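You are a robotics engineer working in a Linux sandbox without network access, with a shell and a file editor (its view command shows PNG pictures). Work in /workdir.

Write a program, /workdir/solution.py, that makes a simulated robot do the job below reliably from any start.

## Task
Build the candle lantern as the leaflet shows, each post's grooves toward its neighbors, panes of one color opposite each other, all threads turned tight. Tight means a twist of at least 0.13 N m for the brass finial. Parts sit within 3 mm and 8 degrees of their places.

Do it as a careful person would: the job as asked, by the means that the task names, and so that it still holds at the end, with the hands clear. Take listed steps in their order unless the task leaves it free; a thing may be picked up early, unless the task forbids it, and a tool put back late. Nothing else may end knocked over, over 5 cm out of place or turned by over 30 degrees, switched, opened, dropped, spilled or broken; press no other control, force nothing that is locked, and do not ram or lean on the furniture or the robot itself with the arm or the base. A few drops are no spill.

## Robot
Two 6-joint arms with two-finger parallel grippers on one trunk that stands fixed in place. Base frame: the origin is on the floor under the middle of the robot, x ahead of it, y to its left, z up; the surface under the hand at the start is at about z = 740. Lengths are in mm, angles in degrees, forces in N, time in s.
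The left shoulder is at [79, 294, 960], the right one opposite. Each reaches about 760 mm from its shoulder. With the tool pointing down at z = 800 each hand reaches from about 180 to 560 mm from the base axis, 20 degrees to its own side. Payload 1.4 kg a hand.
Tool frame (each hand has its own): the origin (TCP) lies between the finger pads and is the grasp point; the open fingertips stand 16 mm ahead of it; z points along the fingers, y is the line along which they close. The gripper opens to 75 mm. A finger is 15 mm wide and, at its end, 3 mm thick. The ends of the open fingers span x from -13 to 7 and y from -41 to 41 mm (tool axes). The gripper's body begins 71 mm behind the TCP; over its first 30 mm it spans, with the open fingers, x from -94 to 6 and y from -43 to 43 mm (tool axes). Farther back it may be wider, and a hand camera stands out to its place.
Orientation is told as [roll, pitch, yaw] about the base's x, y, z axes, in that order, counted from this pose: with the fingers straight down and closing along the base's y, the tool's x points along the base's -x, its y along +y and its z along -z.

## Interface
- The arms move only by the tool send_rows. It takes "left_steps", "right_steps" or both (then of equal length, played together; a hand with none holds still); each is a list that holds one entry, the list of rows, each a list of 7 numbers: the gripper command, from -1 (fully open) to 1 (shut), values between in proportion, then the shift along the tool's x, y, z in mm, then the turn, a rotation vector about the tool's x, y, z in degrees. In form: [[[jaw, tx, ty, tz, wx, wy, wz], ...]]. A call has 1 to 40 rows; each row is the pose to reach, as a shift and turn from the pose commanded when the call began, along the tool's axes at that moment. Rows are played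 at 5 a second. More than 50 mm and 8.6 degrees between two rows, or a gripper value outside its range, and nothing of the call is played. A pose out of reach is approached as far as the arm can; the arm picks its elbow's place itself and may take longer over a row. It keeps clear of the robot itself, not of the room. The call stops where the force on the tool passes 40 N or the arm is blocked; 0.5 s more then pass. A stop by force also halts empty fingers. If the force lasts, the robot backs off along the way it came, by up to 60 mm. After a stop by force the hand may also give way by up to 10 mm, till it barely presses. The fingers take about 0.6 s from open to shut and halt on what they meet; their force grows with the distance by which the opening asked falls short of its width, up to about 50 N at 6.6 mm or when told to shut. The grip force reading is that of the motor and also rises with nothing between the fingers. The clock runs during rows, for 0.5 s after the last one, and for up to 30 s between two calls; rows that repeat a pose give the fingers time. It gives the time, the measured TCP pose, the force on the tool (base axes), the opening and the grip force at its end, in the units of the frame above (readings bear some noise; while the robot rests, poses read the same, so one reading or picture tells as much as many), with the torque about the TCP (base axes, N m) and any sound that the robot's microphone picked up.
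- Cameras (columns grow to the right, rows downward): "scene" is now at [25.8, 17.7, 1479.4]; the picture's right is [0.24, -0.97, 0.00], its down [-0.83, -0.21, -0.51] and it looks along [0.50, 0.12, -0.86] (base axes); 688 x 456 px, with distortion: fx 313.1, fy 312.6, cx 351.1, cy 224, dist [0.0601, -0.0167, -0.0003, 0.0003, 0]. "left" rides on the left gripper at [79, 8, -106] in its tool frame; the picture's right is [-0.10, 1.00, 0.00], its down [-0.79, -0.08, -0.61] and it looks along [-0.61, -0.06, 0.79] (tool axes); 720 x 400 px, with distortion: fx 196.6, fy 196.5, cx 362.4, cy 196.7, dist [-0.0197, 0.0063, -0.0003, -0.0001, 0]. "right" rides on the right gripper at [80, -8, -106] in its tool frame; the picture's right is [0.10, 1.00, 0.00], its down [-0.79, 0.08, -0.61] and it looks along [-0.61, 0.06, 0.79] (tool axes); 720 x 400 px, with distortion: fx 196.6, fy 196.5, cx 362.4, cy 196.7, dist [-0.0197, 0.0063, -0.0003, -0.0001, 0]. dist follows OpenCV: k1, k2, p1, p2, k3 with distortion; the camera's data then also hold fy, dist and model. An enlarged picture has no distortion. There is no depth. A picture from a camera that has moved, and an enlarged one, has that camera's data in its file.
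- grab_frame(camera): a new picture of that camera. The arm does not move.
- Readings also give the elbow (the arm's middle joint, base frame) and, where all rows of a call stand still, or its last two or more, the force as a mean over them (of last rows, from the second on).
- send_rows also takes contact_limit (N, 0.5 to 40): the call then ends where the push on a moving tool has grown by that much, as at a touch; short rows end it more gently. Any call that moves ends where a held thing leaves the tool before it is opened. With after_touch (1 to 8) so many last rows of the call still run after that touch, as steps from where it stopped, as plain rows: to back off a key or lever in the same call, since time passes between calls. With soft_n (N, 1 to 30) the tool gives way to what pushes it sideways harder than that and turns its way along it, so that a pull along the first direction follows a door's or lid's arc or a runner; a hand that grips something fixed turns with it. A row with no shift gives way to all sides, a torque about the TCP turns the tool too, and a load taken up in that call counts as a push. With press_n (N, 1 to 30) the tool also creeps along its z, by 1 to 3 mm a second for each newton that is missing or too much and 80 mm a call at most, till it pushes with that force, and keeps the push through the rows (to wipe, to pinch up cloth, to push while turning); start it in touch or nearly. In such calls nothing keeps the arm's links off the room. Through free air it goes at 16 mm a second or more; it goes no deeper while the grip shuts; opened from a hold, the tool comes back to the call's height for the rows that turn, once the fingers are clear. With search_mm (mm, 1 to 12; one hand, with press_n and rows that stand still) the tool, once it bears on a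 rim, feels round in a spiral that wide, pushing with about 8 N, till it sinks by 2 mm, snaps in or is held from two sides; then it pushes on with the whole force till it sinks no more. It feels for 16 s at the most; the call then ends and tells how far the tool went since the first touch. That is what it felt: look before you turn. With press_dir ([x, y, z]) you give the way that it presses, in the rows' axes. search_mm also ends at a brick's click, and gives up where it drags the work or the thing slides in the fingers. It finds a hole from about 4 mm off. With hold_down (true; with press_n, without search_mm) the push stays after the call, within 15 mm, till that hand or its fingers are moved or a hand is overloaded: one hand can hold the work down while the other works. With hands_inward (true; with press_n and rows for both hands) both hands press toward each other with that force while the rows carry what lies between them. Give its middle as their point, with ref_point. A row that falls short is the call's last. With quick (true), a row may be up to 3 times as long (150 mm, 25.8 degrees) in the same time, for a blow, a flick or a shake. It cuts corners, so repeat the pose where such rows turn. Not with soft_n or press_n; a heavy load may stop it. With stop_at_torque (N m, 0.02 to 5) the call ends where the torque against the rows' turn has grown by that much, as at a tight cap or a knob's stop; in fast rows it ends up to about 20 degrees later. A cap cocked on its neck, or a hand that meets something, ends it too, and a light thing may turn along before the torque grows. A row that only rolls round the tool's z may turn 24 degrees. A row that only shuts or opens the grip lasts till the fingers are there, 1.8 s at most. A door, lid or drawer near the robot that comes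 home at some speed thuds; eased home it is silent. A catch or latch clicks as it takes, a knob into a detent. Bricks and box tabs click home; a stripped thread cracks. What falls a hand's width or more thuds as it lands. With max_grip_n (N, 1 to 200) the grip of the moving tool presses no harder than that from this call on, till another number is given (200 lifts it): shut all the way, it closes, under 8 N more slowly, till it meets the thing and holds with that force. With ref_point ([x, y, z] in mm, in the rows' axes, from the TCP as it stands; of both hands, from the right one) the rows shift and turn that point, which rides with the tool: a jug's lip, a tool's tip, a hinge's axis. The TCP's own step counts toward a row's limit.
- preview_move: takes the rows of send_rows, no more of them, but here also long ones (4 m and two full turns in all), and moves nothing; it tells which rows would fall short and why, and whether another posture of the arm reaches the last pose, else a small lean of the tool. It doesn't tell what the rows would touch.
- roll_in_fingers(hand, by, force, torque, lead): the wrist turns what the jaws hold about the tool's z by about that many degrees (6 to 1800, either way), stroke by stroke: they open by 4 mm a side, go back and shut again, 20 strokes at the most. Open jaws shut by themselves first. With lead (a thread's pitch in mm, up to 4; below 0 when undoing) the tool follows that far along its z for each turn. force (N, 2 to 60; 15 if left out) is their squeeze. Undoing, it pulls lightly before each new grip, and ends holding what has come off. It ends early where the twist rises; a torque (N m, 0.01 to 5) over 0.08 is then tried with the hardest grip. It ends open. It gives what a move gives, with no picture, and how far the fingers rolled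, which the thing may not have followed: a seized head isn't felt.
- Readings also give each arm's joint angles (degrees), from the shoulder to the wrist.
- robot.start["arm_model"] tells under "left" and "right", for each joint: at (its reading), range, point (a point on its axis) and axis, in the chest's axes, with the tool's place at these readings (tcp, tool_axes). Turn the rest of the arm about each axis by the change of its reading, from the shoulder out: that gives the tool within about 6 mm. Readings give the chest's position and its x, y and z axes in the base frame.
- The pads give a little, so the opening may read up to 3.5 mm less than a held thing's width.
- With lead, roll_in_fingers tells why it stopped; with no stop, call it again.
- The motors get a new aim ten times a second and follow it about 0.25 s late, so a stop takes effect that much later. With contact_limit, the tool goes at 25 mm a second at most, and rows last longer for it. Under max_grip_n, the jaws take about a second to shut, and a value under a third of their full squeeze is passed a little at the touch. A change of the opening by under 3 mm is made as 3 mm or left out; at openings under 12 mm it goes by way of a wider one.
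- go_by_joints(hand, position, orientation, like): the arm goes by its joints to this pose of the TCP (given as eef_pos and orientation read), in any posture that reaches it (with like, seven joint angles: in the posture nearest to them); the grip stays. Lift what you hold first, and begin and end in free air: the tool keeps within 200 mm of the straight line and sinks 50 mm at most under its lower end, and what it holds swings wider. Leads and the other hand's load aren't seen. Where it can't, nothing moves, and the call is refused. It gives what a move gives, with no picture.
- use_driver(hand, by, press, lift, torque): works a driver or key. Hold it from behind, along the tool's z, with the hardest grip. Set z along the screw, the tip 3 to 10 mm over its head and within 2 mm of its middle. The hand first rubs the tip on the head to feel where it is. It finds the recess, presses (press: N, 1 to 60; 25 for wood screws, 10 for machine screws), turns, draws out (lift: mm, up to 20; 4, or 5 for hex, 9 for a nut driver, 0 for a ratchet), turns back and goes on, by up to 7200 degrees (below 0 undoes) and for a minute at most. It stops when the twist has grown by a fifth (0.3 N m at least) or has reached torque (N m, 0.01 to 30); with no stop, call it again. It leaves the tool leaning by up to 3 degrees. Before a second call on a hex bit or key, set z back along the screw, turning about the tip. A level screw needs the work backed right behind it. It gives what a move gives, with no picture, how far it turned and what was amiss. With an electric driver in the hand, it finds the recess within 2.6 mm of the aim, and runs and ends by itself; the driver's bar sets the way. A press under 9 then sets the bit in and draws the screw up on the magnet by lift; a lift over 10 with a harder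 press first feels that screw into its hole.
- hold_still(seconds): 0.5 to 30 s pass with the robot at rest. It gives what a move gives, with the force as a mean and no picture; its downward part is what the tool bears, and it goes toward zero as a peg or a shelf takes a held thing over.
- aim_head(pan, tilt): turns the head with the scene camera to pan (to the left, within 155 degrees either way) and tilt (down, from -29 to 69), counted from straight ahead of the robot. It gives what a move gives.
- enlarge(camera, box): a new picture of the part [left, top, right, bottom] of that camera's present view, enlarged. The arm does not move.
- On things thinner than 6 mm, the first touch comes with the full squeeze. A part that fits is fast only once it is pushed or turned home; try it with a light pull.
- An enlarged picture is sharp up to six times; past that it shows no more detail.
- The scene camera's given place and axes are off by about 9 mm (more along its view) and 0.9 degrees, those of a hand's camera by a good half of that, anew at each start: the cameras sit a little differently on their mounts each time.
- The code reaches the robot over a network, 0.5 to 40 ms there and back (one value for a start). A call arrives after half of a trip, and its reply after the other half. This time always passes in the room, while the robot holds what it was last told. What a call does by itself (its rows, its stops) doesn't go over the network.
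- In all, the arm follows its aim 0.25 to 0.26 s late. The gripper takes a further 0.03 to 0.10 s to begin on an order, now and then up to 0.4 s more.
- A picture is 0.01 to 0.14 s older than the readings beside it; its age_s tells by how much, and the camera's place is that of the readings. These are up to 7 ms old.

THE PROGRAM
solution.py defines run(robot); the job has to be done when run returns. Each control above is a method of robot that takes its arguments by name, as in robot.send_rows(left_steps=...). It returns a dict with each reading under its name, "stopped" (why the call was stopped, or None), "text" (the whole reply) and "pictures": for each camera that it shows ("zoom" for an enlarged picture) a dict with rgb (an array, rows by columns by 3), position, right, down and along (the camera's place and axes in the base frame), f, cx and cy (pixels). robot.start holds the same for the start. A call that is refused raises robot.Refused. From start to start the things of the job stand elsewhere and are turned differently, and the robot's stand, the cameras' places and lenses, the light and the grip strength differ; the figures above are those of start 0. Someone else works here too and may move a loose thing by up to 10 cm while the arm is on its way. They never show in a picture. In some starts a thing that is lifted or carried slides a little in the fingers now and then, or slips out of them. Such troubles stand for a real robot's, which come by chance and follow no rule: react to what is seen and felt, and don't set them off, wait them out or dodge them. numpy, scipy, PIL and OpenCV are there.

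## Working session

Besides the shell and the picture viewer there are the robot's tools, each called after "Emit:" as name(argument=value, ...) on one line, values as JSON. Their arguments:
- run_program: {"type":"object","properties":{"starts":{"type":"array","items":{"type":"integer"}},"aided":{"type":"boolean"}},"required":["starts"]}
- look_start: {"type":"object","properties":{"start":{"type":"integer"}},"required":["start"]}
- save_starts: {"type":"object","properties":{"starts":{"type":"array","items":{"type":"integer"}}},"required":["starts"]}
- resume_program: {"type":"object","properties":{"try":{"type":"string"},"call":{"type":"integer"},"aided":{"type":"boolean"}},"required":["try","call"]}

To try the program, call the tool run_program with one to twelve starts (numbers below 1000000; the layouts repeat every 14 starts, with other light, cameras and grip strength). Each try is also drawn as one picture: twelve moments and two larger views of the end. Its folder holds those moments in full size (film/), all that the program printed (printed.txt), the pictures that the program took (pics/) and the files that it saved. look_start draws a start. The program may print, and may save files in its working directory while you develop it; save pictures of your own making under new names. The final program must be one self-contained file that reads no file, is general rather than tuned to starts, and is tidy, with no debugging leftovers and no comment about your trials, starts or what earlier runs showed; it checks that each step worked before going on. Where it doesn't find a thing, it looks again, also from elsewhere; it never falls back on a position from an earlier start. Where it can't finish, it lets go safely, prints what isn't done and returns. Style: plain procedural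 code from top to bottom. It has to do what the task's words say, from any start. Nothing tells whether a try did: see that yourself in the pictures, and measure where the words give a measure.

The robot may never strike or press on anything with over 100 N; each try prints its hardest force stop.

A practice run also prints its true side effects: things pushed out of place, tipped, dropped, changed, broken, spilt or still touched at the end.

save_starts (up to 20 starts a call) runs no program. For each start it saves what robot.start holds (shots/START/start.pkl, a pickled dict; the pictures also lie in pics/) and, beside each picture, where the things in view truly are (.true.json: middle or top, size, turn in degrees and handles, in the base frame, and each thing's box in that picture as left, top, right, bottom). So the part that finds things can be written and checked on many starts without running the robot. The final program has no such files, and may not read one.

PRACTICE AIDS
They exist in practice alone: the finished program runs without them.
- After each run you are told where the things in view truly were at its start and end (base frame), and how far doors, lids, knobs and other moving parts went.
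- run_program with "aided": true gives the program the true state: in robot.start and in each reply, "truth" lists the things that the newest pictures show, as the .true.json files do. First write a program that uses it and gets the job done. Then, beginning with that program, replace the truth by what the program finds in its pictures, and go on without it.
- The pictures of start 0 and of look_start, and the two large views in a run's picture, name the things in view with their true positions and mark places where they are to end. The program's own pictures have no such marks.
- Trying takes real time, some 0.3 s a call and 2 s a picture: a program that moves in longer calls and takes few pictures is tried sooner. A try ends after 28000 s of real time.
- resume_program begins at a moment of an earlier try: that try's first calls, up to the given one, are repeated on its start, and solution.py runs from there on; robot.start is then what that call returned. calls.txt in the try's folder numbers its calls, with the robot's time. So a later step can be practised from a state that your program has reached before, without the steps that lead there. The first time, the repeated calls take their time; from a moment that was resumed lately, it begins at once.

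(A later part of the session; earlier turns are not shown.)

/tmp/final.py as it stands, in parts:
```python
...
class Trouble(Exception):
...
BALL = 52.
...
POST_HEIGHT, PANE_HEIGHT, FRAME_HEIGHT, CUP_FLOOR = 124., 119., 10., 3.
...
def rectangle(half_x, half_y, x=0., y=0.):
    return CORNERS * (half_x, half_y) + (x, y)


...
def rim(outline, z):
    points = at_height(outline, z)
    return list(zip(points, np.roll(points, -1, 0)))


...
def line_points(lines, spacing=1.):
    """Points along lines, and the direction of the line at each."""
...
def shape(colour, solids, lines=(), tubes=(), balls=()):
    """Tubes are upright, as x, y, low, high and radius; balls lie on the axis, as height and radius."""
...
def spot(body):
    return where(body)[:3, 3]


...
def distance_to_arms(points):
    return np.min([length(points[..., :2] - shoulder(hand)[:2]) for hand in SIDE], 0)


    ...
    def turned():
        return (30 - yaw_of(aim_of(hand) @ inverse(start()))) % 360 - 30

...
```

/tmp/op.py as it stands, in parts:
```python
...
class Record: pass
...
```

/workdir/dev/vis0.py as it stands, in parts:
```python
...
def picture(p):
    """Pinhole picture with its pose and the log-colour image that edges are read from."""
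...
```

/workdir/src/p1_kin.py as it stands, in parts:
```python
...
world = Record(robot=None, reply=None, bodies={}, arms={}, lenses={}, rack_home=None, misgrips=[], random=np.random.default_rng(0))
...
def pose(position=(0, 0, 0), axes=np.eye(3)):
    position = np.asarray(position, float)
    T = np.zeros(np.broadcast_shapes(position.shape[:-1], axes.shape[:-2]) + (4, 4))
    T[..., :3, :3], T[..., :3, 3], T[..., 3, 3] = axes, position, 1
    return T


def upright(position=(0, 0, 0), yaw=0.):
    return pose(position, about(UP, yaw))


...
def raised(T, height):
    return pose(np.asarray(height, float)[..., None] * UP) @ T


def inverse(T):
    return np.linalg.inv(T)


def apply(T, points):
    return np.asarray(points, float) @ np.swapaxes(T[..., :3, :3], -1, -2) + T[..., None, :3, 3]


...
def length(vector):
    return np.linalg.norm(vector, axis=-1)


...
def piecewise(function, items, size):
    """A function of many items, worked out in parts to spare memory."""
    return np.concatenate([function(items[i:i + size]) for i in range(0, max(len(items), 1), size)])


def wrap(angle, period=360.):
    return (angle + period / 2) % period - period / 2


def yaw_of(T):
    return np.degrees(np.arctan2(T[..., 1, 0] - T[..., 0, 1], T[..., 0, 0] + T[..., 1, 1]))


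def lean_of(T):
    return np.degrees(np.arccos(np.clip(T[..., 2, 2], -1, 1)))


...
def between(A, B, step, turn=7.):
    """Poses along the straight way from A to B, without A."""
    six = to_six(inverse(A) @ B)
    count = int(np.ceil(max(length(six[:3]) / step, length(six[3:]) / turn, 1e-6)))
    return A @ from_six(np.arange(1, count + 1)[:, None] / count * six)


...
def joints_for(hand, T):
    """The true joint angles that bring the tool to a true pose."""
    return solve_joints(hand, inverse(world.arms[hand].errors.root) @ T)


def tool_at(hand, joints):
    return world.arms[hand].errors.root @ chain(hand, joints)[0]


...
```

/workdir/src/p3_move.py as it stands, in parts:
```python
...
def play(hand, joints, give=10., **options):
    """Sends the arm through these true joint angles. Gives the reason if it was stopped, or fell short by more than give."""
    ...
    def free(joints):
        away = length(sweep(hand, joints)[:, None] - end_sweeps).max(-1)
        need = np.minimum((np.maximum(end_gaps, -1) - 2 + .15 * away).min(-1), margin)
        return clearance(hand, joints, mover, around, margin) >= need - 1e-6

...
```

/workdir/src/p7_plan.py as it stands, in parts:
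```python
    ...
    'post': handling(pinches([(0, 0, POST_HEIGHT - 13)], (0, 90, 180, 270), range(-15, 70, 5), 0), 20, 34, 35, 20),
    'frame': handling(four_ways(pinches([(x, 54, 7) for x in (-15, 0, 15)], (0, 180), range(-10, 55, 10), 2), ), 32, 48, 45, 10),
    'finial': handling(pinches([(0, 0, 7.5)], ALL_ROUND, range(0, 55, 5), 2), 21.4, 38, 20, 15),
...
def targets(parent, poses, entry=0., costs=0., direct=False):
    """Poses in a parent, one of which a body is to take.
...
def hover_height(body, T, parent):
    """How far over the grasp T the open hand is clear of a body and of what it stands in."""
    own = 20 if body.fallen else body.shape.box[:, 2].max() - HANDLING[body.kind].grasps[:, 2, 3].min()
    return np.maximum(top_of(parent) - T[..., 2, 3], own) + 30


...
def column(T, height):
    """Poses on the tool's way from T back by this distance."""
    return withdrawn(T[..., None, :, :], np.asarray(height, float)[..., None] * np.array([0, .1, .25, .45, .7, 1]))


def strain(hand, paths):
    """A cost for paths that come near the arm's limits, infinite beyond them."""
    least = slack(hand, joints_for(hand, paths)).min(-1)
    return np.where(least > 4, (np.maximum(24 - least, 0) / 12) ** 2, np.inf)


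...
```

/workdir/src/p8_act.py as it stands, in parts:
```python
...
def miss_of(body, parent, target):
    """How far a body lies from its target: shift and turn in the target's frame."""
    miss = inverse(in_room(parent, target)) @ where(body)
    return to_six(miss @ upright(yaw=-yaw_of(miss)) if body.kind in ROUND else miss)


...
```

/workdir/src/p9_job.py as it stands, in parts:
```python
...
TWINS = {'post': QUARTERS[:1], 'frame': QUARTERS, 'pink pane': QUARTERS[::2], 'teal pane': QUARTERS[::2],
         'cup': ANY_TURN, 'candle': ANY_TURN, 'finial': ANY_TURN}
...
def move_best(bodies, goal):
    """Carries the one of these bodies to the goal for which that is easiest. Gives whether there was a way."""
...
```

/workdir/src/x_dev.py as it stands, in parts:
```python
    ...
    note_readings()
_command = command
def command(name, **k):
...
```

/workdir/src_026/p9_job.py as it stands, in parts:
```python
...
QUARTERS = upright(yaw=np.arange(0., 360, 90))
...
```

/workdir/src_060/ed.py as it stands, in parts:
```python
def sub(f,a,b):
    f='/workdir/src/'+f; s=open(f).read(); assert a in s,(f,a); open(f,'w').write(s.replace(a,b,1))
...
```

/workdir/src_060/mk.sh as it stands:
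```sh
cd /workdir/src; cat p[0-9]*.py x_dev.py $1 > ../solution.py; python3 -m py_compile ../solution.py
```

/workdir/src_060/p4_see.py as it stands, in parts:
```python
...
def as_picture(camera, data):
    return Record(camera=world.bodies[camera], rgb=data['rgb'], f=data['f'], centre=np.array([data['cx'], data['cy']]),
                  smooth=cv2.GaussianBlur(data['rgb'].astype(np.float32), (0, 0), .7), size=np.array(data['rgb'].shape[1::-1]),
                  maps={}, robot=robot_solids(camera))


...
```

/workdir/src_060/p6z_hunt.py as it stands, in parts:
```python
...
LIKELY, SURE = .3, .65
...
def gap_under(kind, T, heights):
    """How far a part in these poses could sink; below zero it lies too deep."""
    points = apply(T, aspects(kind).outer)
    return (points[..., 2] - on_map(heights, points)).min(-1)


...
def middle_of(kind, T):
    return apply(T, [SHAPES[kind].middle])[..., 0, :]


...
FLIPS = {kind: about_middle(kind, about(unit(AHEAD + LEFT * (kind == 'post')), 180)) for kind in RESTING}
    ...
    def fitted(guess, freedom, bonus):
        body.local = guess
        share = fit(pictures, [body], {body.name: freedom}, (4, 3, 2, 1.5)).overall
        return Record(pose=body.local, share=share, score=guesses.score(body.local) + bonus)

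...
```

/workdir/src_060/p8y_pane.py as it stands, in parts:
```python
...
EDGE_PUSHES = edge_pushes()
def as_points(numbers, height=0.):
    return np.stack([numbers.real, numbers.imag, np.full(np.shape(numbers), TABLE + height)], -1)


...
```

```bash
cd /workdir/src; grep -n "PANE_RIM" p*.py | cut -c1-200; grep -n "weight=\|rgb=\|\.rgb" p*.py | cut -c1-220; awk 'length>135 {print FILENAME":"FNR": "$0}' p[0-9]*.py | cut -c1-200
```

```text
p8y_pane.py:6:PANE_RIM = line_points(rim(rectangle(44.5, PANE_HEIGHT / 2), 0), 14)[0] @ (1, 1j, 0)
p8y_pane.py:7:PANE_RIM = np.append(PANE_RIM, rectangle(44.5, PANE_HEIGHT / 2) @ (1, 1j))
p8y_pane.py:15:    rates, steps = (points.conj() * ways).imag / np.abs(PANE_RIM).max() ** 2, np.arange(12., 109, 12)
p8y_pane.py:51:            if on_map(room, as_points(middle + turn * PANE_RIM)).min() < 2 or room_on_table(as_points(middle + 75j * turn)) < 3:
p8y_pane.py:74:    margin = min(on_map(room, as_points(middle + turn * PANE_RIM)).min(), 6)
p8y_pane.py:81:        gaps = on_map(room, as_points(middles[..., None] + turns[..., None] * PANE_RIM)).min(-1)
p4_see.py:44:    return as_picture(camera, dict(rgb=rgb, f=f, cx=-low[0], cy=-low[1]))
p4_see.py:48:    return Record(camera=world.bodies[camera], rgb=data['rgb'], f=data['f'], centre=np.array([data['cx'], data['cy']]),
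p6_cal.py:63:                          weight=weight_of(result.covariance, (.35, .07)))
p1_kin.py:29:     (0, .01), (.04, .02), (.1, .1), (.23, .2), (.12, .2), (0, .01), (0, .01), (.02, .03), (0, .02), (.17, .12), (.24, .15), (0, .01)]).T
p1_kin.py:193:     root, elbow, bend, far = np.moveaxis((np.concatenate([points[..., :3, :], weight[..., None, :]], -2) * way(90.)[..., None, :]).sum(-1), -1, 0)
p1_kin.py:195:     moments = np.stack([0 * far, far + .8 * bend + elbow - 2.8 * root, far + .8 * bend - 1.8 * elbow, far - bend, sideways, 0 * far], -1) / 100
p3_move.py:161:     gaps += [around.guarded.query(p, distance_upper_bound=reach + 25)[0].min(-1) - reach for p, reach in ((skin, 54), (links, 54 + BALL))]
p3_move.py:223:             bends[1:, 1] = joints_for(hand, pose(world.random.normal(0, (reach / 2, reach / 2, reach), (79, 3))) @ tool_at(hand, bends[1:, 1]))
p4_see.py:143:         profile = profile + cv2.remap(picture.smooth, grid[..., 0], grid[..., 1], cv2.INTER_LINEAR, borderMode=cv2.BORDER_REPLICATE) / 5
p4_see.py:197:                   support=good @ slopes ** 2 / ((slopes ** 2).sum(0) + 1e-9), covariance=np.linalg.inv(knowledge) * np.outer(scale, scale))
p6z_hunt.py:142:         unlikely = np.minimum(np.abs(gap_under(kind, T, heights)) / (20 if len(pictures) == 1 else 80), .15 if len(pictures) > 1 else 1)
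p6z_hunt.py:156:     for step, groups, blur in ((1, 120, 10), (.7, 60, 10), (.5, 30, 10), (.35, 20, 10), (.25, 12, 3), (.15, 10, 3), (.1, 8, 3), (.06, 8, 3)):
p6z_hunt.py:241:     fits = [fitted(guess @ turn, np.repeat((3, 4), 3), 0) for guess in guesses.poses[guesses.scores > guesses.scores[0] - .25] for turn in alike]
p6z_hunt.py:273:         leads += [(score, body, T) for score, T in zip(guesses.scores, guesses.poses) if score > LIKELY and distance_to_arms(middle_of(body.kind, T)) < reach]
p7_plan.py:25:     'rack': handling(pinches([(x, y, 21) for x in (-46, 0, 46) for y in SLOTS], (0, 180), (*range(-10, 55, 10), 55), 11), 24, 38, 200, 30),
p7_plan.py:49:     'base': righting(four_ways(pinches([(ROD_PITCH, ROD_PITCH, z) for z in (118, 145)], (135, -45), range(-70, 80, 10), 0)), [pose()], ()),
p7_plan.py:53:     'post': righting(grips_all_round([(0, 0, z) for z in (70, 90, 110)], range(0, 360, 90), range(-100, 101, 10)), [pose(), FLIPS['post']], (90,)),
p7_plan.py:54:     'frame': righting(grips_all_round([(x, 54, 5) for x in (-20, 0, 20)], (0, 180), range(-60, 61, 10)), [*QUARTERS, *QUARTERS @ FLIPS['frame']], (20,)),
p7_plan.py:57:     RIGHTING[kind] = righting(pinches([(x, 0, PANE_HEIGHT - z) for z in (12, 4) for x in range(-32, 33, 16)], (0, 180), range(-60, 71, 10), 0),
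p7_plan.py:69:     return Record(parent=parent, poses=poses.reshape(-1, 4, 4), entry=entry, costs=(np.zeros(poses.shape[:-2]) + costs).ravel(), direct=direct)
p7_plan.py:164:         return np.concatenate([column(ends @ grasp, hover_height(body, ends @ grasp, goal.parent)), raised(ways, goal.entry) @ grasp], 1)
p7_plan.py:183:             free[free] = piecewise(lambda T: before.tree.query(apply(T, skin), distance_upper_bound=3)[0].min(-1), picks[free], 500) > 2
p7_plan.py:184:             paths = np.concatenate([column(picks[free], hovers[free]), raised(picks[free], np.maximum(hovers[free], lift))[:, None]], 1)
p8_act.py:68:         missing = [b for b in (load, root, subject) if b and (result.share[b.name] < .5 if result.count[b.name] >= 12 else b is not root or b is subject)]
p8x_push.py:27:     whole = np.concatenate([raised(paths[:, :1], hover * np.array([1, .6, .3, 0])), paths[:, :0:-2], raised(paths[:, -1:], hover * np.array([.5, 1]))], 1)
p8x_push.py:61:     stopped = play(hand, joints_for(hand, np.concatenate([path[:1]] + [between(a, b, 5) for a, b in zip(path, path[1:])])), contact_limit=8)
p8y_pane.py:17:     return Record(shifts=shifts, turns=turns, tips=np.hstack([points - 13 * inward, points - 4 * inward, shifts + turns * (points - 4 * inward)]))
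p8y_pane.py:112:             end = upright(as_points(middle + turn * EDGE_PUSHES.shifts[kind, step]), np.degrees(np.angle(EDGE_PUSHES.turns[kind, step])))
p9_job.py:35:     costs = length(places - spot(body)) / 300 + np.maximum(70 - room, 0) / 20 + (np.abs(places[:, 1]) < 130) * (places[:, 0] > world.site[0])
p9_job.py:36:     costs += 2 * (np.abs(places - world.site)[:, :2] < (85 + radius, 215 + radius)).all(1) * (places[:, 1] * spot(world.bodies['rack'])[1] > 0)
p9_job.py:69:     return move_best([body], targets(None, poses, costs=costs[:, None, None] + lean_of(poses) / 15 + 2 * awkward * (lean_of(poses) > 60)))
p9_job.py:115:     miss = miss_of(body, world.bodies['base'], seat @ TWINS[body.kind][np.abs(wrap(yaw_of(inverse(seat @ TWINS[body.kind]) @ body.local))).argmin()])
```

```bash
cd /workdir/src; cat p6_cal.py; sed -n 20,75p p4_see.py; sed -n 186,200p p4_see.py;  sed -n 1,20p p8y_pane.py
```

```text
# ---------------------------------------------------------------- calibration

def calibrated_camera(hand, readings, values):
    """The true pose of the hand's camera at these joint readings, if the arm's errors have these values."""
    errors = arm_errors(hand, values)
    return errors.root @ chain(hand, true_joints(hand, readings, errors))[0] @ world.arms[hand].mount @ errors.mount


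def calibration_views(hand, marks, count):
    """Joint angles from which the marks are in view, chosen to tell most about the arm's errors."""
    T, joints = random_hand_poses(hand, (200, 200 * SIDE[hand] - 350, 930), (620, 200 * SIDE[hand] + 350, 1120), 20000)
    shown = np.array([in_view(hand, T, corners_of([b])).all(-1) & (length(T[:, :3, 3] - spot(b)) < 430) for b in marks])
    joints = joints[np.argsort(-shown.sum(0).clip(0, 2), kind='stable')[:min(500, shown.any(0).sum())]]
    joints = joints[clearance(hand, joints, loaded_bulk(hand), surroundings(hand), 65) > 60]
    if len(joints) < count:
        raise Trouble('no views for calibrating the %s arm' % hand)
    back = inverse(calibrated_camera(hand, joints, ERROR_MEAN))
    slopes = np.stack([to_six(back @ calibrated_camera(hand, joints, ERROR_MEAN + e * 1e-3)) * 1e3 for e in np.diag(ERROR_SPREAD)], -1)
    slopes /= np.array([.5, .5, .5, .1, .1, .1])[:, None]
    gains = np.swapaxes(slopes, 1, 2) @ slopes
    known, chosen = np.eye(len(ERROR_MEAN)), []
    for _ in range(count):
        best = np.linalg.slogdet(known + gains)[1].argmax()
        known = known + gains[best]
        chosen.append(joints[best])
    ordered = [world.arms[hand].joints]
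    while chosen:
        ordered.append(chosen.pop(np.abs(np.array(chosen) - ordered[-1]).max(1).argmin()))
    return ordered[1:]


def solve_errors(hand, sightings):
    """Fits the arm's errors to the camera poses that were seen. Gives the sightings that agree with the result."""
    arm = world.arms[hand]
    readings, poses, weights = (np.array([getattr(s, key) for s in sightings]) for key in ('readings', 'pose', 'weight'))

    def misses(errors):
        return (weights @ to_six(inverse(poses) @ calibrated_camera(hand, readings, errors))[..., None])[..., 0]

    def misfit(errors):
        miss = misses(errors)
        return np.concatenate([(errors - ERROR_MEAN) / ERROR_SPREAD, (miss / (1 + (length(miss)[:, None] / 5) ** 2) ** .45).ravel()])

    arm.errors = arm_errors(hand, least_squares(misfit, arm.errors.values, x_scale=ERROR_SPREAD, max_nfev=20).x)
    world.bodies[hand].local = arm.mount @ arm.errors.mount
    note_readings()
    return [seen for seen, miss in zip(sightings, length(misses(arm.errors.values))) if miss < 6]


def weight_of(covariance, floor):
    return np.linalg.cholesky(np.linalg.inv(covariance + np.diag(np.repeat(floor, 3) ** 2))).T


def sight_marks(hand, picture, marks, rough):
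    """Where the hand's camera truly is, told from the marks in its picture; None if they do not show well."""
    arm, camera = world.arms[hand], world.bodies[hand]
    mount, best = camera.local, None
    for _ in range(4 if rough else 2):
        search([picture], marks, camera, np.repeat((9, 4), 3) if rough else np.repeat((2, 1), 3), 6 if rough else 3, 1000)
        result = fit([picture], marks, {hand: np.repeat((15, 3), 3)}, (6, 4, 3, 2, 2, 1.5, 1.2))
        if result.overall > (best.share if best else .6):
            best = Record(pose=where(camera), readings=arm.readings, share=result.overall,
                          weight=weight_of(result.covariance, (.35, .07)))
        camera.local = mount
        if best and best.share > .75:
            break
    return best


def calibrate(hand):
    """Learns the arm's errors from pictures of the large parts, taken in many postures."""
    sightings, agreeing = [], []
    for count in (9, 5, 5, 5):
        roots = [b for b in things('base', 'frame', 'holder') if found(b)]
        for joints in calibration_views(hand, roots, count):
            if not try_travel(hand, joints, 45):
                continue
            settle(hand)
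            shown = [b for root in roots if in_view(hand, hand_pose(hand), corners_of([root])).mean() > .5 for b in family(root)]
            rough = len(agreeing) < 4
            seen = shown and sight_marks(hand, snap(hand, corners_of(shown), 35 if rough else 20), shown, rough)
            if seen:
                sightings.append(seen)
                agreeing = solve_errors(hand, sightings)
        if len(agreeing) >= max(7, .7 * len(sightings)):
            world.arms[hand].calibrated = True
            park(hand)
            return
        resurvey()
    raise Trouble('the %s arm could not be calibrated' % hand)


    return command('enlarge', camera=camera, box=box.tolist())['pictures']['zoom']


def snap(camera, points, pad=12.):
    """An enlarged picture of these points."""
    return as_picture(camera, enlarged(camera, *window(camera, points, pad)))


def mosaic(camera, points):
    """A picture of these points that is joined from four enlarged ones."""
    middle, half = window(camera, points, 0)
    tiles = [enlarged(camera, middle + corner * half / 2, half / 2 + 6) for corner in CORNERS]
    f = np.mean([tile['f'] for tile in tiles])
    low = np.min([-np.array([t['cx'], t['cy']]) * f / t['f'] for t in tiles], 0)
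    high = np.max([(np.array(t['rgb'].shape[1::-1]) - (t['cx'], t['cy'])) * f / t['f'] for t in tiles], 0)
    size = (high - low).astype(int)
    rgb = np.zeros((size[1], size[0], 3), np.float32)
    for tile in tiles:
        scale = f / tile['f']
        shift = np.array([[scale, 0, -tile['cx'] * scale - low[0]], [0, scale, -tile['cy'] * scale - low[1]]])
        part = cv2.warpAffine(tile['rgb'].astype(np.float32), shift, size, borderValue=(-1e4,) * 3)
        both = (part[..., 1] > 30) & (rgb[..., 1] > 30)
        gain = np.median(rgb[both] / (part[both] + 1e-3)) if both.any() else 1
        rgb = np.where(rgb > 0, rgb, np.maximum(part * gain, 0))
    return as_picture(camera, dict(rgb=rgb, f=f, cx=-low[0], cy=-low[1]))


def as_picture(camera, data):
    return Record(camera=world.bodies[camera], rgb=data['rgb'], f=data['f'], centre=np.array([data['cx'], data['cy']]),
                  smooth=cv2.GaussianBlur(data['rgb'].astype(np.float32), (0, 0), .7), size=np.array(data['rgb'].shape[1::-1]),
                  maps={}, robot=robot_solids(camera))


def robot_solids(camera):
    """The faces of the hands and the arms as they stand now, in a camera's frame."""
    back, ball, solids = inverse(where(world.bodies[camera])), faces_of(prism(circle(BALL, count=6), -BALL, BALL)), []
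    for hand, arm in world.arms.items():
        solids += [faces @ inverse(back @ hand_pose(hand)) for faces in arm.body.shape.faces]
        if hand != camera:
            solids += [ball @ pose(-middle) for middle in apply(back, arm_balls(hand, arm.joints))]
    return solids


def corners_of(bodies):
    return np.vstack([apply(where(b), b.shape.box) for b in bodies])


def project(picture, seen):
    return seen[..., :2] / np.maximum(seen[..., 2:], 1.) * picture.f + picture.centre


def inside(picture, seen, border=3):
    pixels = project(picture, seen)
    return (seen[..., 2] > 25) & ((pixels > border) & (pixels < picture.size - 1 - border)).all(-1)


        for _ in range(5):
            trust = weights / (1 + (2 * (slopes @ step - offsets) / spread) ** 2) / max(spread, 2) ** 2
            knowledge = slopes.T @ (trust[:, None] * slopes) + np.eye(len(scale))
            step = np.linalg.solve(knowledge, slopes.T @ (trust * offsets) - moves)
        moves += step
        for body, origin, six in zip(free, origins, (moves * scale).reshape(-1, 6)):
            body.local = origin @ from_six(six)
    good = (np.abs(slopes @ step - offsets) < 1) & (weights > 0)
    count = {b.name: int((owners == i).sum()) for i, b in enumerate(bodies)}
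    share = {b.name: good[owners == i].sum() / max(count[b.name], 1) for i, b in enumerate(bodies)}
    return Record(share=share, count=count, overall=good.sum() / max(len(good), 1),
                  support=good @ slopes ** 2 / ((slopes ** 2).sum(0) + 1e-9), covariance=np.linalg.inv(knowledge) * np.outer(scale, scale))


# Colours beside the table's, as the logarithms of brightness, red over green and green over blue: mean and spread.
# ---------------------------------------------------------------- raising a pane that lies flat
# Such a pane is too wide for the fingers. It is pushed to a side of the lantern and tipped up against that.
# Points on the table are complex numbers here, and so are turns.

WALLS = np.concatenate([QUARTERS @ pose((x, 70, 0)) for x in (-30, 0, 30)])
PANE_RIM = line_points(rim(rectangle(44.5, PANE_HEIGHT / 2), 0), 14)[0] @ (1, 1j, 0)
PANE_RIM = np.append(PANE_RIM, rectangle(44.5, PANE_HEIGHT / 2) @ (1, 1j))


def edge_pushes():
    """How a pane shifts and turns, step by step, when it is pushed at points of its edge, and the way of the fingertips."""
    points = np.append(np.linspace(-34, 34, 5) - .5j * PANE_HEIGHT, np.linspace(-49j, 49j, 5) - 44.5)
    points, inward = np.append(points, -points).repeat(3)[:, None], np.repeat([1j, 1, -1j, -1], 15)[:, None]
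    ways = inward * np.exp(1j * np.radians(np.tile((-12, 0, 12), 20)))[:, None]
    rates, steps = (points.conj() * ways).imag / np.abs(PANE_RIM).max() ** 2, np.arange(12., 109, 12)
    shifts, turns = np.cumsum(12 * ways * np.exp(1j * rates * (steps - 6)), 1), np.exp(1j * rates * steps)
    return Record(shifts=shifts, turns=turns, tips=np.hstack([points - 13 * inward, points - 4 * inward, shifts + turns * (points - 4 * inward)]))


EDGE_PUSHES = edge_pushes()
```

```bash
cd /workdir/src; cp -r ../src ../src_065; cat > /tmp/e.py <<'E'
from ed import *
sub('p1_kin.py','''    (0, .01), (.04, .02), (.1, .1), (.23, .2), (.12, .2), (0, .01), (0, .01), (.02, .03), (0, .02), (.17, .12), (.24, .15), (0, .01)]).T''',
'''    (0, .01), (.04, .02), (.1, .1), (.23, .2), (.12, .2), (0, .01),
    (0, .01), (.02, .03), (0, .02), (.17, .12), (.24, .15), (0, .01)]).T''')
sub('p1_kin.py','''    root, elbow, bend, far = np.moveaxis((np.concatenate([points[..., :3, :], weight[..., None, :]], -2) * way(90.)[..., None, :]).sum(-1), -1, 0)
''','''    masses = np.concatenate([points[..., :3, :], weight[..., None, :]], -2)
    root, elbow, bend, far = np.moveaxis((masses * way(90.)[..., None, :]).sum(-1), -1, 0)
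''')
sub('p1_kin.py','''    moments = np.stack([0 * far, far + .8 * bend + elbow - 2.8 * root, far + .8 * bend - 1.8 * elbow, far - bend, sideways, 0 * far], -1) / 100
''','''    pitching = [far + .8 * bend + elbow - 2.8 * root, far + .8 * bend - 1.8 * elbow, far - bend]
    moments = np.stack([0 * far, *pitching, sideways, 0 * far], -1) / 100
''')
sub('p3_move.py','''    gaps += [around.guarded.query(p, distance_upper_bound=reach + 25)[0].min(-1) - reach for p, reach in ((skin, 54), (links, 54 + BALL))]
''','''    for points, reach in ((skin, 54), (links, 54 + BALL)):
        gaps.append(around.guarded.query(points, distance_upper_bound=reach + 25)[0].min(-1) - reach)
''')
sub('p3_move.py','''            bends[1:, 1] = joints_for(hand, pose(world.random.normal(0, (reach / 2, reach / 2, reach), (79, 3))) @ tool_at(hand, bends[1:, 1]))
''','''            shifts = world.random.normal(0, (reach / 2, reach / 2, reach), (79, 3))
            bends[1:, 1] = joints_for(hand, pose(shifts) @ tool_at(hand, bends[1:, 1]))
''')
sub('p4_see.py','''cv2.remap(picture.smooth, grid[..., 0], grid[..., 1], cv2.INTER_LINEAR, borderMode=cv2.BORDER_REPLICATE) / 5''','''cv2.remap(picture.smooth, grid, None, cv2.INTER_LINEAR, borderMode=cv2.BORDER_REPLICATE) / 5''')
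sub('p4_see.py','''    return Record(share=share, count=count, overall=good.sum() / max(len(good), 1),
                  support=good @ slopes ** 2 / ((slopes ** 2).sum(0) + 1e-9), covariance=''','''    return Record(share=share, count=count, overall=good.sum() / max(len(good), 1),
                  support=good @ slopes ** 2 / ((slopes ** 2).sum(0) + 1e-9),
                  covariance=''')
sub('p4_see.py',"camera=world.bodies[camera], rgb=data['rgb'], f=","camera=world.bodies[camera], f=")
sub('p6z_hunt.py','''        unlikely = np.minimum(np.abs(gap_under(kind, T, heights)) / (20 if len(pictures) == 1 else 80), .15 if len(pictures) > 1 else 1)
''','''        gaps = np.abs(gap_under(kind, T, heights))
        unlikely = np.minimum(gaps / 20, 1) if len(pictures) == 1 else np.minimum(gaps / 80, .15)
''')
sub('p6z_hunt.py','''    for step, groups, blur in ((1, 120, 10), (.7, 60, 10), (.5, 30, 10), (.35, 20, 10), (.25, 12, 3), (.15, 10, 3), (.1, 8, 3), (.06, 8, 3)):
''','''    for step, groups in ((1, 120), (.7, 60), (.5, 30), (.35, 20), (.25, 12), (.15, 10), (.1, 8), (.06, 8)):
        blur = 10 if step > .3 else 3
''')
sub('p6z_hunt.py','''    fits = [fitted(guess @ turn, np.repeat((3, 4), 3), 0) for guess in guesses.poses[guesses.scores > guesses.scores[0] - .25] for turn in alike]
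''','''    likely = guesses.poses[guesses.scores > guesses.scores[0] - .25]
    fits = [fitted(guess @ turn, np.repeat((3, 4), 3), 0) for guess in likely for turn in alike]
''')
sub('p6z_hunt.py','''        leads += [(score, body, T) for score, T in zip(guesses.scores, guesses.poses) if score > LIKELY and distance_to_arms(middle_of(body.kind, T)) < reach]
''','''        leads += [(score, body, T) for score, T in zip(guesses.scores, guesses.poses)
                  if score > LIKELY and distance_to_arms(middle_of(body.kind, T)) < reach]
''')
sub('p7_plan.py',"(*range(-10, 55, 10), 55), 11), 24, 38, 200, 30),","(*range(-10, 55, 10), 55), 11),\n                     24, 38, 200, 30),")
sub('p7_plan.py',"range(-10, 55, 10), 2), ), 32","range(-10, 55, 10), 2)), 32")
sub('p7_plan.py',"range(-70, 80, 10), 0)), [pose()], ()),","range(-70, 80, 10), 0)),\n                     [pose()], ()),")
sub('p7_plan.py',"range(-100, 101, 10)), [pose(), FLIPS['post']], (90,)),","range(-100, 101, 10)),\n                     [pose(), FLIPS['post']], (90,)),")
sub('p7_plan.py',"range(-60, 61, 10)), [*QUARTERS, *QUARTERS @ FLIPS['frame']], (20,)),","range(-60, 61, 10)),\n                      [*QUARTERS, *QUARTERS @ FLIPS['frame']], (20,)),")
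sub('p7_plan.py','''range(-32, 33, 16)], (0, 180), range(-60, 71, 10), 0),
                              [pose(), FLIPS[kind]], ())''','''range(-32, 33, 16)], (0, 180),
                                      range(-60, 71, 10), 0), [pose(), FLIPS[kind]], ())''')
sub('p7_plan.py','''    return Record(parent=parent, poses=poses.reshape(-1, 4, 4), entry=entry, costs=(np.zeros(poses.shape[:-2]) + costs).ravel(), direct=direct)
''','''    costs = np.zeros(poses.shape[:-2]) + costs
    return Record(parent=parent, poses=poses.reshape(-1, 4, 4), entry=entry, costs=costs.ravel(), direct=direct)
''')
sub('p7_plan.py','''        return np.concatenate([column(ends @ grasp, hover_height(body, ends @ grasp, goal.parent)), raised(ways, goal.entry) @ grasp], 1)
''','''        exits = column(ends @ grasp, hover_height(body, ends @ grasp, goal.parent))
        return np.concatenate([exits, raised(ways, goal.entry) @ grasp], 1)
''')
sub('p7_plan.py','''            free[free] = piecewise(lambda T: before.tree.query(apply(T, skin), distance_upper_bound=3)[0].min(-1), picks[free], 500) > 2
            paths = np.concatenate([column(picks[free], hovers[free]), raised(picks[free], np.maximum(hovers[free], lift))[:, None]], 1)
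            pick_costs[free] += strain(hand, paths)
''','''            gaps = piecewise(lambda T: before.tree.query(apply(T, skin), distance_upper_bound=3)[0].min(-1), picks[free], 500)
            free[free] = gaps > 2
            tops = raised(picks[free], np.maximum(hovers[free], lift))
            pick_costs[free] += strain(hand, np.concatenate([column(picks[free], hovers[free]), tops[:, None]], 1))
''')
sub('p8_act.py','''        missing = [b for b in (load, root, subject) if b and (result.share[b.name] < .5 if result.count[b.name] >= 12 else b is not root or b is subject)]
''','''        missing = [b for b in (load, root, subject)
                   if b and (result.share[b.name] < .5 if result.count[b.name] >= 12 else b is not root or b is subject)]
''')
sub('p8x_push.py','''    whole = np.concatenate([raised(paths[:, :1], hover * np.array([1, .6, .3, 0])), paths[:, :0:-2], raised(paths[:, -1:], hover * np.array([.5, 1]))], 1)
''','''    down, up = raised(paths[:, :1], hover * np.array([1, .6, .3, 0])), raised(paths[:, -1:], hover * np.array([.5, 1]))
    whole = np.concatenate([down, paths[:, :0:-2], up], 1)
''')
sub('p8x_push.py','''    stopped = play(hand, joints_for(hand, np.concatenate([path[:1]] + [between(a, b, 5) for a, b in zip(path, path[1:])])), contact_limit=8)
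''','''    steps = np.concatenate([path[:1]] + [between(a, b, 5) for a, b in zip(path, path[1:])])
    stopped = play(hand, joints_for(hand, steps), contact_limit=8)
''')
sub('p8y_pane.py','''    return Record(shifts=shifts, turns=turns, tips=np.hstack([points - 13 * inward, points - 4 * inward, shifts + turns * (points - 4 * inward)]))
''','''    tips = np.hstack([points - 13 * inward, points - 4 * inward, shifts + turns * (points - 4 * inward)])
    return Record(shifts=shifts, turns=turns, tips=tips)
''')
sub('p8y_pane.py','''PANE_RIM = line_points(rim(rectangle(44.5, PANE_HEIGHT / 2), 0), 14)[0] @ (1, 1j, 0)
PANE_RIM = np.append(PANE_RIM, rectangle(44.5, PANE_HEIGHT / 2) @ (1, 1j))
''','''PANE_CORNERS = rectangle(44.5, PANE_HEIGHT / 2)
PANE_RIM = np.append(line_points(rim(PANE_CORNERS, 0), 14)[0] @ (1, 1j, 0), PANE_CORNERS @ (1, 1j))
''')
sub('p8y_pane.py','''            end = upright(as_points(middle + turn * EDGE_PUSHES.shifts[kind, step]), np.degrees(np.angle(EDGE_PUSHES.turns[kind, step])))
''','''            place = as_points(middle + turn * EDGE_PUSHES.shifts[kind, step])
            end = upright(place, np.degrees(np.angle(EDGE_PUSHES.turns[kind, step])))
''')
sub('p9_job.py','''    costs = length(places - spot(body)) / 300 + np.maximum(70 - room, 0) / 20 + (np.abs(places[:, 1]) < 130) * (places[:, 0] > world.site[0])
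    costs += 2 * (np.abs(places - world.site)[:, :2] < (85 + radius, 215 + radius)).all(1) * (places[:, 1] * spot(world.bodies['rack'])[1] > 0)
''','''    behind_site = (np.abs(places[:, 1]) < 130) & (places[:, 0] > world.site[0])
    beside_site = (np.abs(places - world.site)[:, :2] < (85 + radius, 215 + radius)).all(1)
    toward_rack = places[:, 1] * spot(world.bodies['rack'])[1] > 0
    costs = length(places - spot(body)) / 300 + np.maximum(70 - room, 0) / 20 + behind_site + 2 * (beside_site & toward_rack)
''')
sub('p9_job.py','''    return move_best([body], targets(None, poses, costs=costs[:, None, None] + lean_of(poses) / 15 + 2 * awkward * (lean_of(poses) > 60)))
''','''    costs = costs[:, None, None] + lean_of(poses) / 15 + 2 * awkward * (lean_of(poses) > 60)
    return move_best([body], targets(None, poses, costs=costs))
''')
sub('p9_job.py','''    miss = miss_of(body, world.bodies['base'], seat @ TWINS[body.kind][np.abs(wrap(yaw_of(inverse(seat @ TWINS[body.kind]) @ body.local))).argmin()])
''','''    turned = seat @ TWINS[body.kind]
    miss = miss_of(body, world.bodies['base'], turned[np.abs(wrap(yaw_of(inverse(turned) @ body.local))).argmin()])
''')
sub('x_dev.py',"_command = command","_as_picture = as_picture\ndef as_picture(camera, data):\n    p = _as_picture(camera, data); p.rgb = data['rgb']; return p\n_command = command")
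E
python3 - < /tmp/e.py; sed -n 136,146p p4_see.py; awk 'length>128 {print FILENAME":"FNR": "$0}' p[0-9]*.py | cut -c1-200 | wc -l; awk 'length>130 {print FILENAME":"FNR": "$0}' p[0-9]*.py | cut -c1-200
```

```text
def nearest_edges(picture, pixels, normals, spread):
    """How far along each normal the likeliest edge of the picture lies, and how clear it is (0 to 1)."""
    reach = int(np.ceil(2.5 * spread)) + 1
    steps = np.arange(-reach - 1, reach + 2)
    profile = 0
    for shift in range(-2, 3):
        grid = ((pixels + shift * normals[:, ::-1] * (1, -1))[:, None] + steps[:, None] * normals[:, None]).astype(np.float32)
        profile = profile + cv2.remap(picture.smooth, grid, None, cv2.INTER_LINEAR, borderMode=cv2.BORDER_REPLICATE) / 5
    slope = length(profile[:, 2:] - profile[:, :-2]) / 2
    contrast = slope[:, 1:-1] / (cv2.blur(profile.mean(2), (9, 1), borderType=cv2.BORDER_REPLICATE)[:, 2:-2] + 25)
    peak = (slope[:, 1:-1] >= slope[:, :-2]) & (slope[:, 1:-1] > slope[:, 2:]) & (contrast > .012)
29
p1_kin.py:34: world = Record(robot=None, reply=None, bodies={}, arms={}, lenses={}, rack_home=None, misgrips=[], random=np.random.default_rng(0))
p1_kin.py:186:     return Record(values=errors, offsets=errors[:6], root=root, mount=from_six(errors[12:18]), stretch=errors[18:24], play=errors[24:])
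p4_see.py:179:                         slope[:, k] = sign * np.hstack([pull @ T[:3, :3], np.radians(np.cross(seen - T[:3, 3], pull) @ T[:3, :3])])
p4_see.py:283:         front = seen * np.minimum(1, max(on_top, 30) / seen[:, 2:]) if len(bodies) == 1 else seen * (1 - 4 / length(seen))[:, None]
p5_find.py:69:         shares = piecewise(lambda p: lookup(picture, likeness, apply(back, p[:, None] + points * (.7, .7, 1))).mean(-1), places, 2000)
p5_find.py:177:     _, labels, sizes, _ = cv2.connectedComponentsWithStats(cv2.morphologyEx(top.astype(np.uint8), cv2.MORPH_OPEN, np.ones((5, 5))))
p5_find.py:190:     fit(pictures, [b for root in roots for b in family(root) if root.kind != 'rack' or b is root], freedom, (8, 6, 4, 3, 2, 1.5, 1.2))
p6_cal.py:18:     slopes = np.stack([to_six(back @ calibrated_camera(hand, joints, ERROR_MEAN + e * 1e-3)) * 1e3 for e in np.diag(ERROR_SPREAD)], -1)
p6_cal.py:42:         return np.concatenate([(errors - ERROR_MEAN) / ERROR_SPREAD, (miss / (1 + (length(miss)[:, None] / 5) ** 2) ** .45).ravel()])
p6z_hunt.py:4: RESTING = {'cup': (0, 90, 180), 'candle': (0, 90, 180), 'frame': (0,), 'base': (0,), 'post': (0, 90, 90, 90), 'finial': (0, 90, 118),
p6z_hunt.py:102:     places = [('base', SEATS.get(kind, ()))] + [('holder', PEG_SEATS)] * (kind == 'post') + [('rack', SLOT_SEATS)] * (kind in PANES)
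p6z_hunt.py:202:     body.fallen = lean_of(body.local) > (3 if body.shape.radius > 90 else 7) or abs(body.local[2, 3] - TABLE) > 4 or body.kind in PANES
p6z_hunt.py:246:         fits += [fitted(guesses.seat @ turn, on_table(.3, 2, 1, .3), .25) for turn in (QUARTERS if body.kind == 'post' else [pose()])]
p7_plan.py:34:     HANDLING[kind] = handling(pinches([(x, 0, PANE_HEIGHT - 12) for x in (-18, 0, 18)], (0, 180), range(-30, 65, 5), 0), 5, 24, 35, 15)
p7_plan.py:183:         pick_costs = np.abs(180 - lean_of(picks) - how.tilt) / 40 + (body.kind in PANES) * np.maximum(grasps[:, 2, 3] - 110, 0) / 8
p8x_push.py:38:                 best = Record(hand=hand, path=paths[g], hover=hover, on_table=points[0, 2] < TABLE + 3, cost=costs[g] + (10 - gap) / 5)
p8x_push.py:83:         costs = steps / 120 + awkwardness(middle + steps[:, None] * way) + (40 - np.clip(on_map(room, moved).min(1), -25, 40)) / 12
p8x_push.py:90:                 points = middle + aside * across + way * (((strip - middle) @ way).min() + np.linspace(-13, distance - 4, 9)[:, None])
p8x_push.py:93:                     options.append((costs.min() + abs(aside) / 25 + rolling + world.random.uniform(), points, pose(distance * way)))
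p8y_pane.py:56:                 path = np.concatenate([raised(pose(28 * wall[:3, 1]) @ path[0], np.array([50, 3])), path[1:], raised(path[-1:], 40)])
p8z_turn.py:18:                 options.append(Record(hand=hand, grasps=grasps[run], angle=(len(run) - 1) * STROKE_STEP, merit=len(run) - tilt / 10))
p9_job.py:33:     places = places[(np.abs(places - world.site)[:, :2].max(1) > 115 + radius) & (np.abs(places[:, 1]) < 470) & (places[:, 0] > 230)]
p9_job.py:150:         insist(set_aside(body) or lies_flat(body) and raise_pane(body) or body.parent is None and nudge(body), 'reach the %s', body)
```

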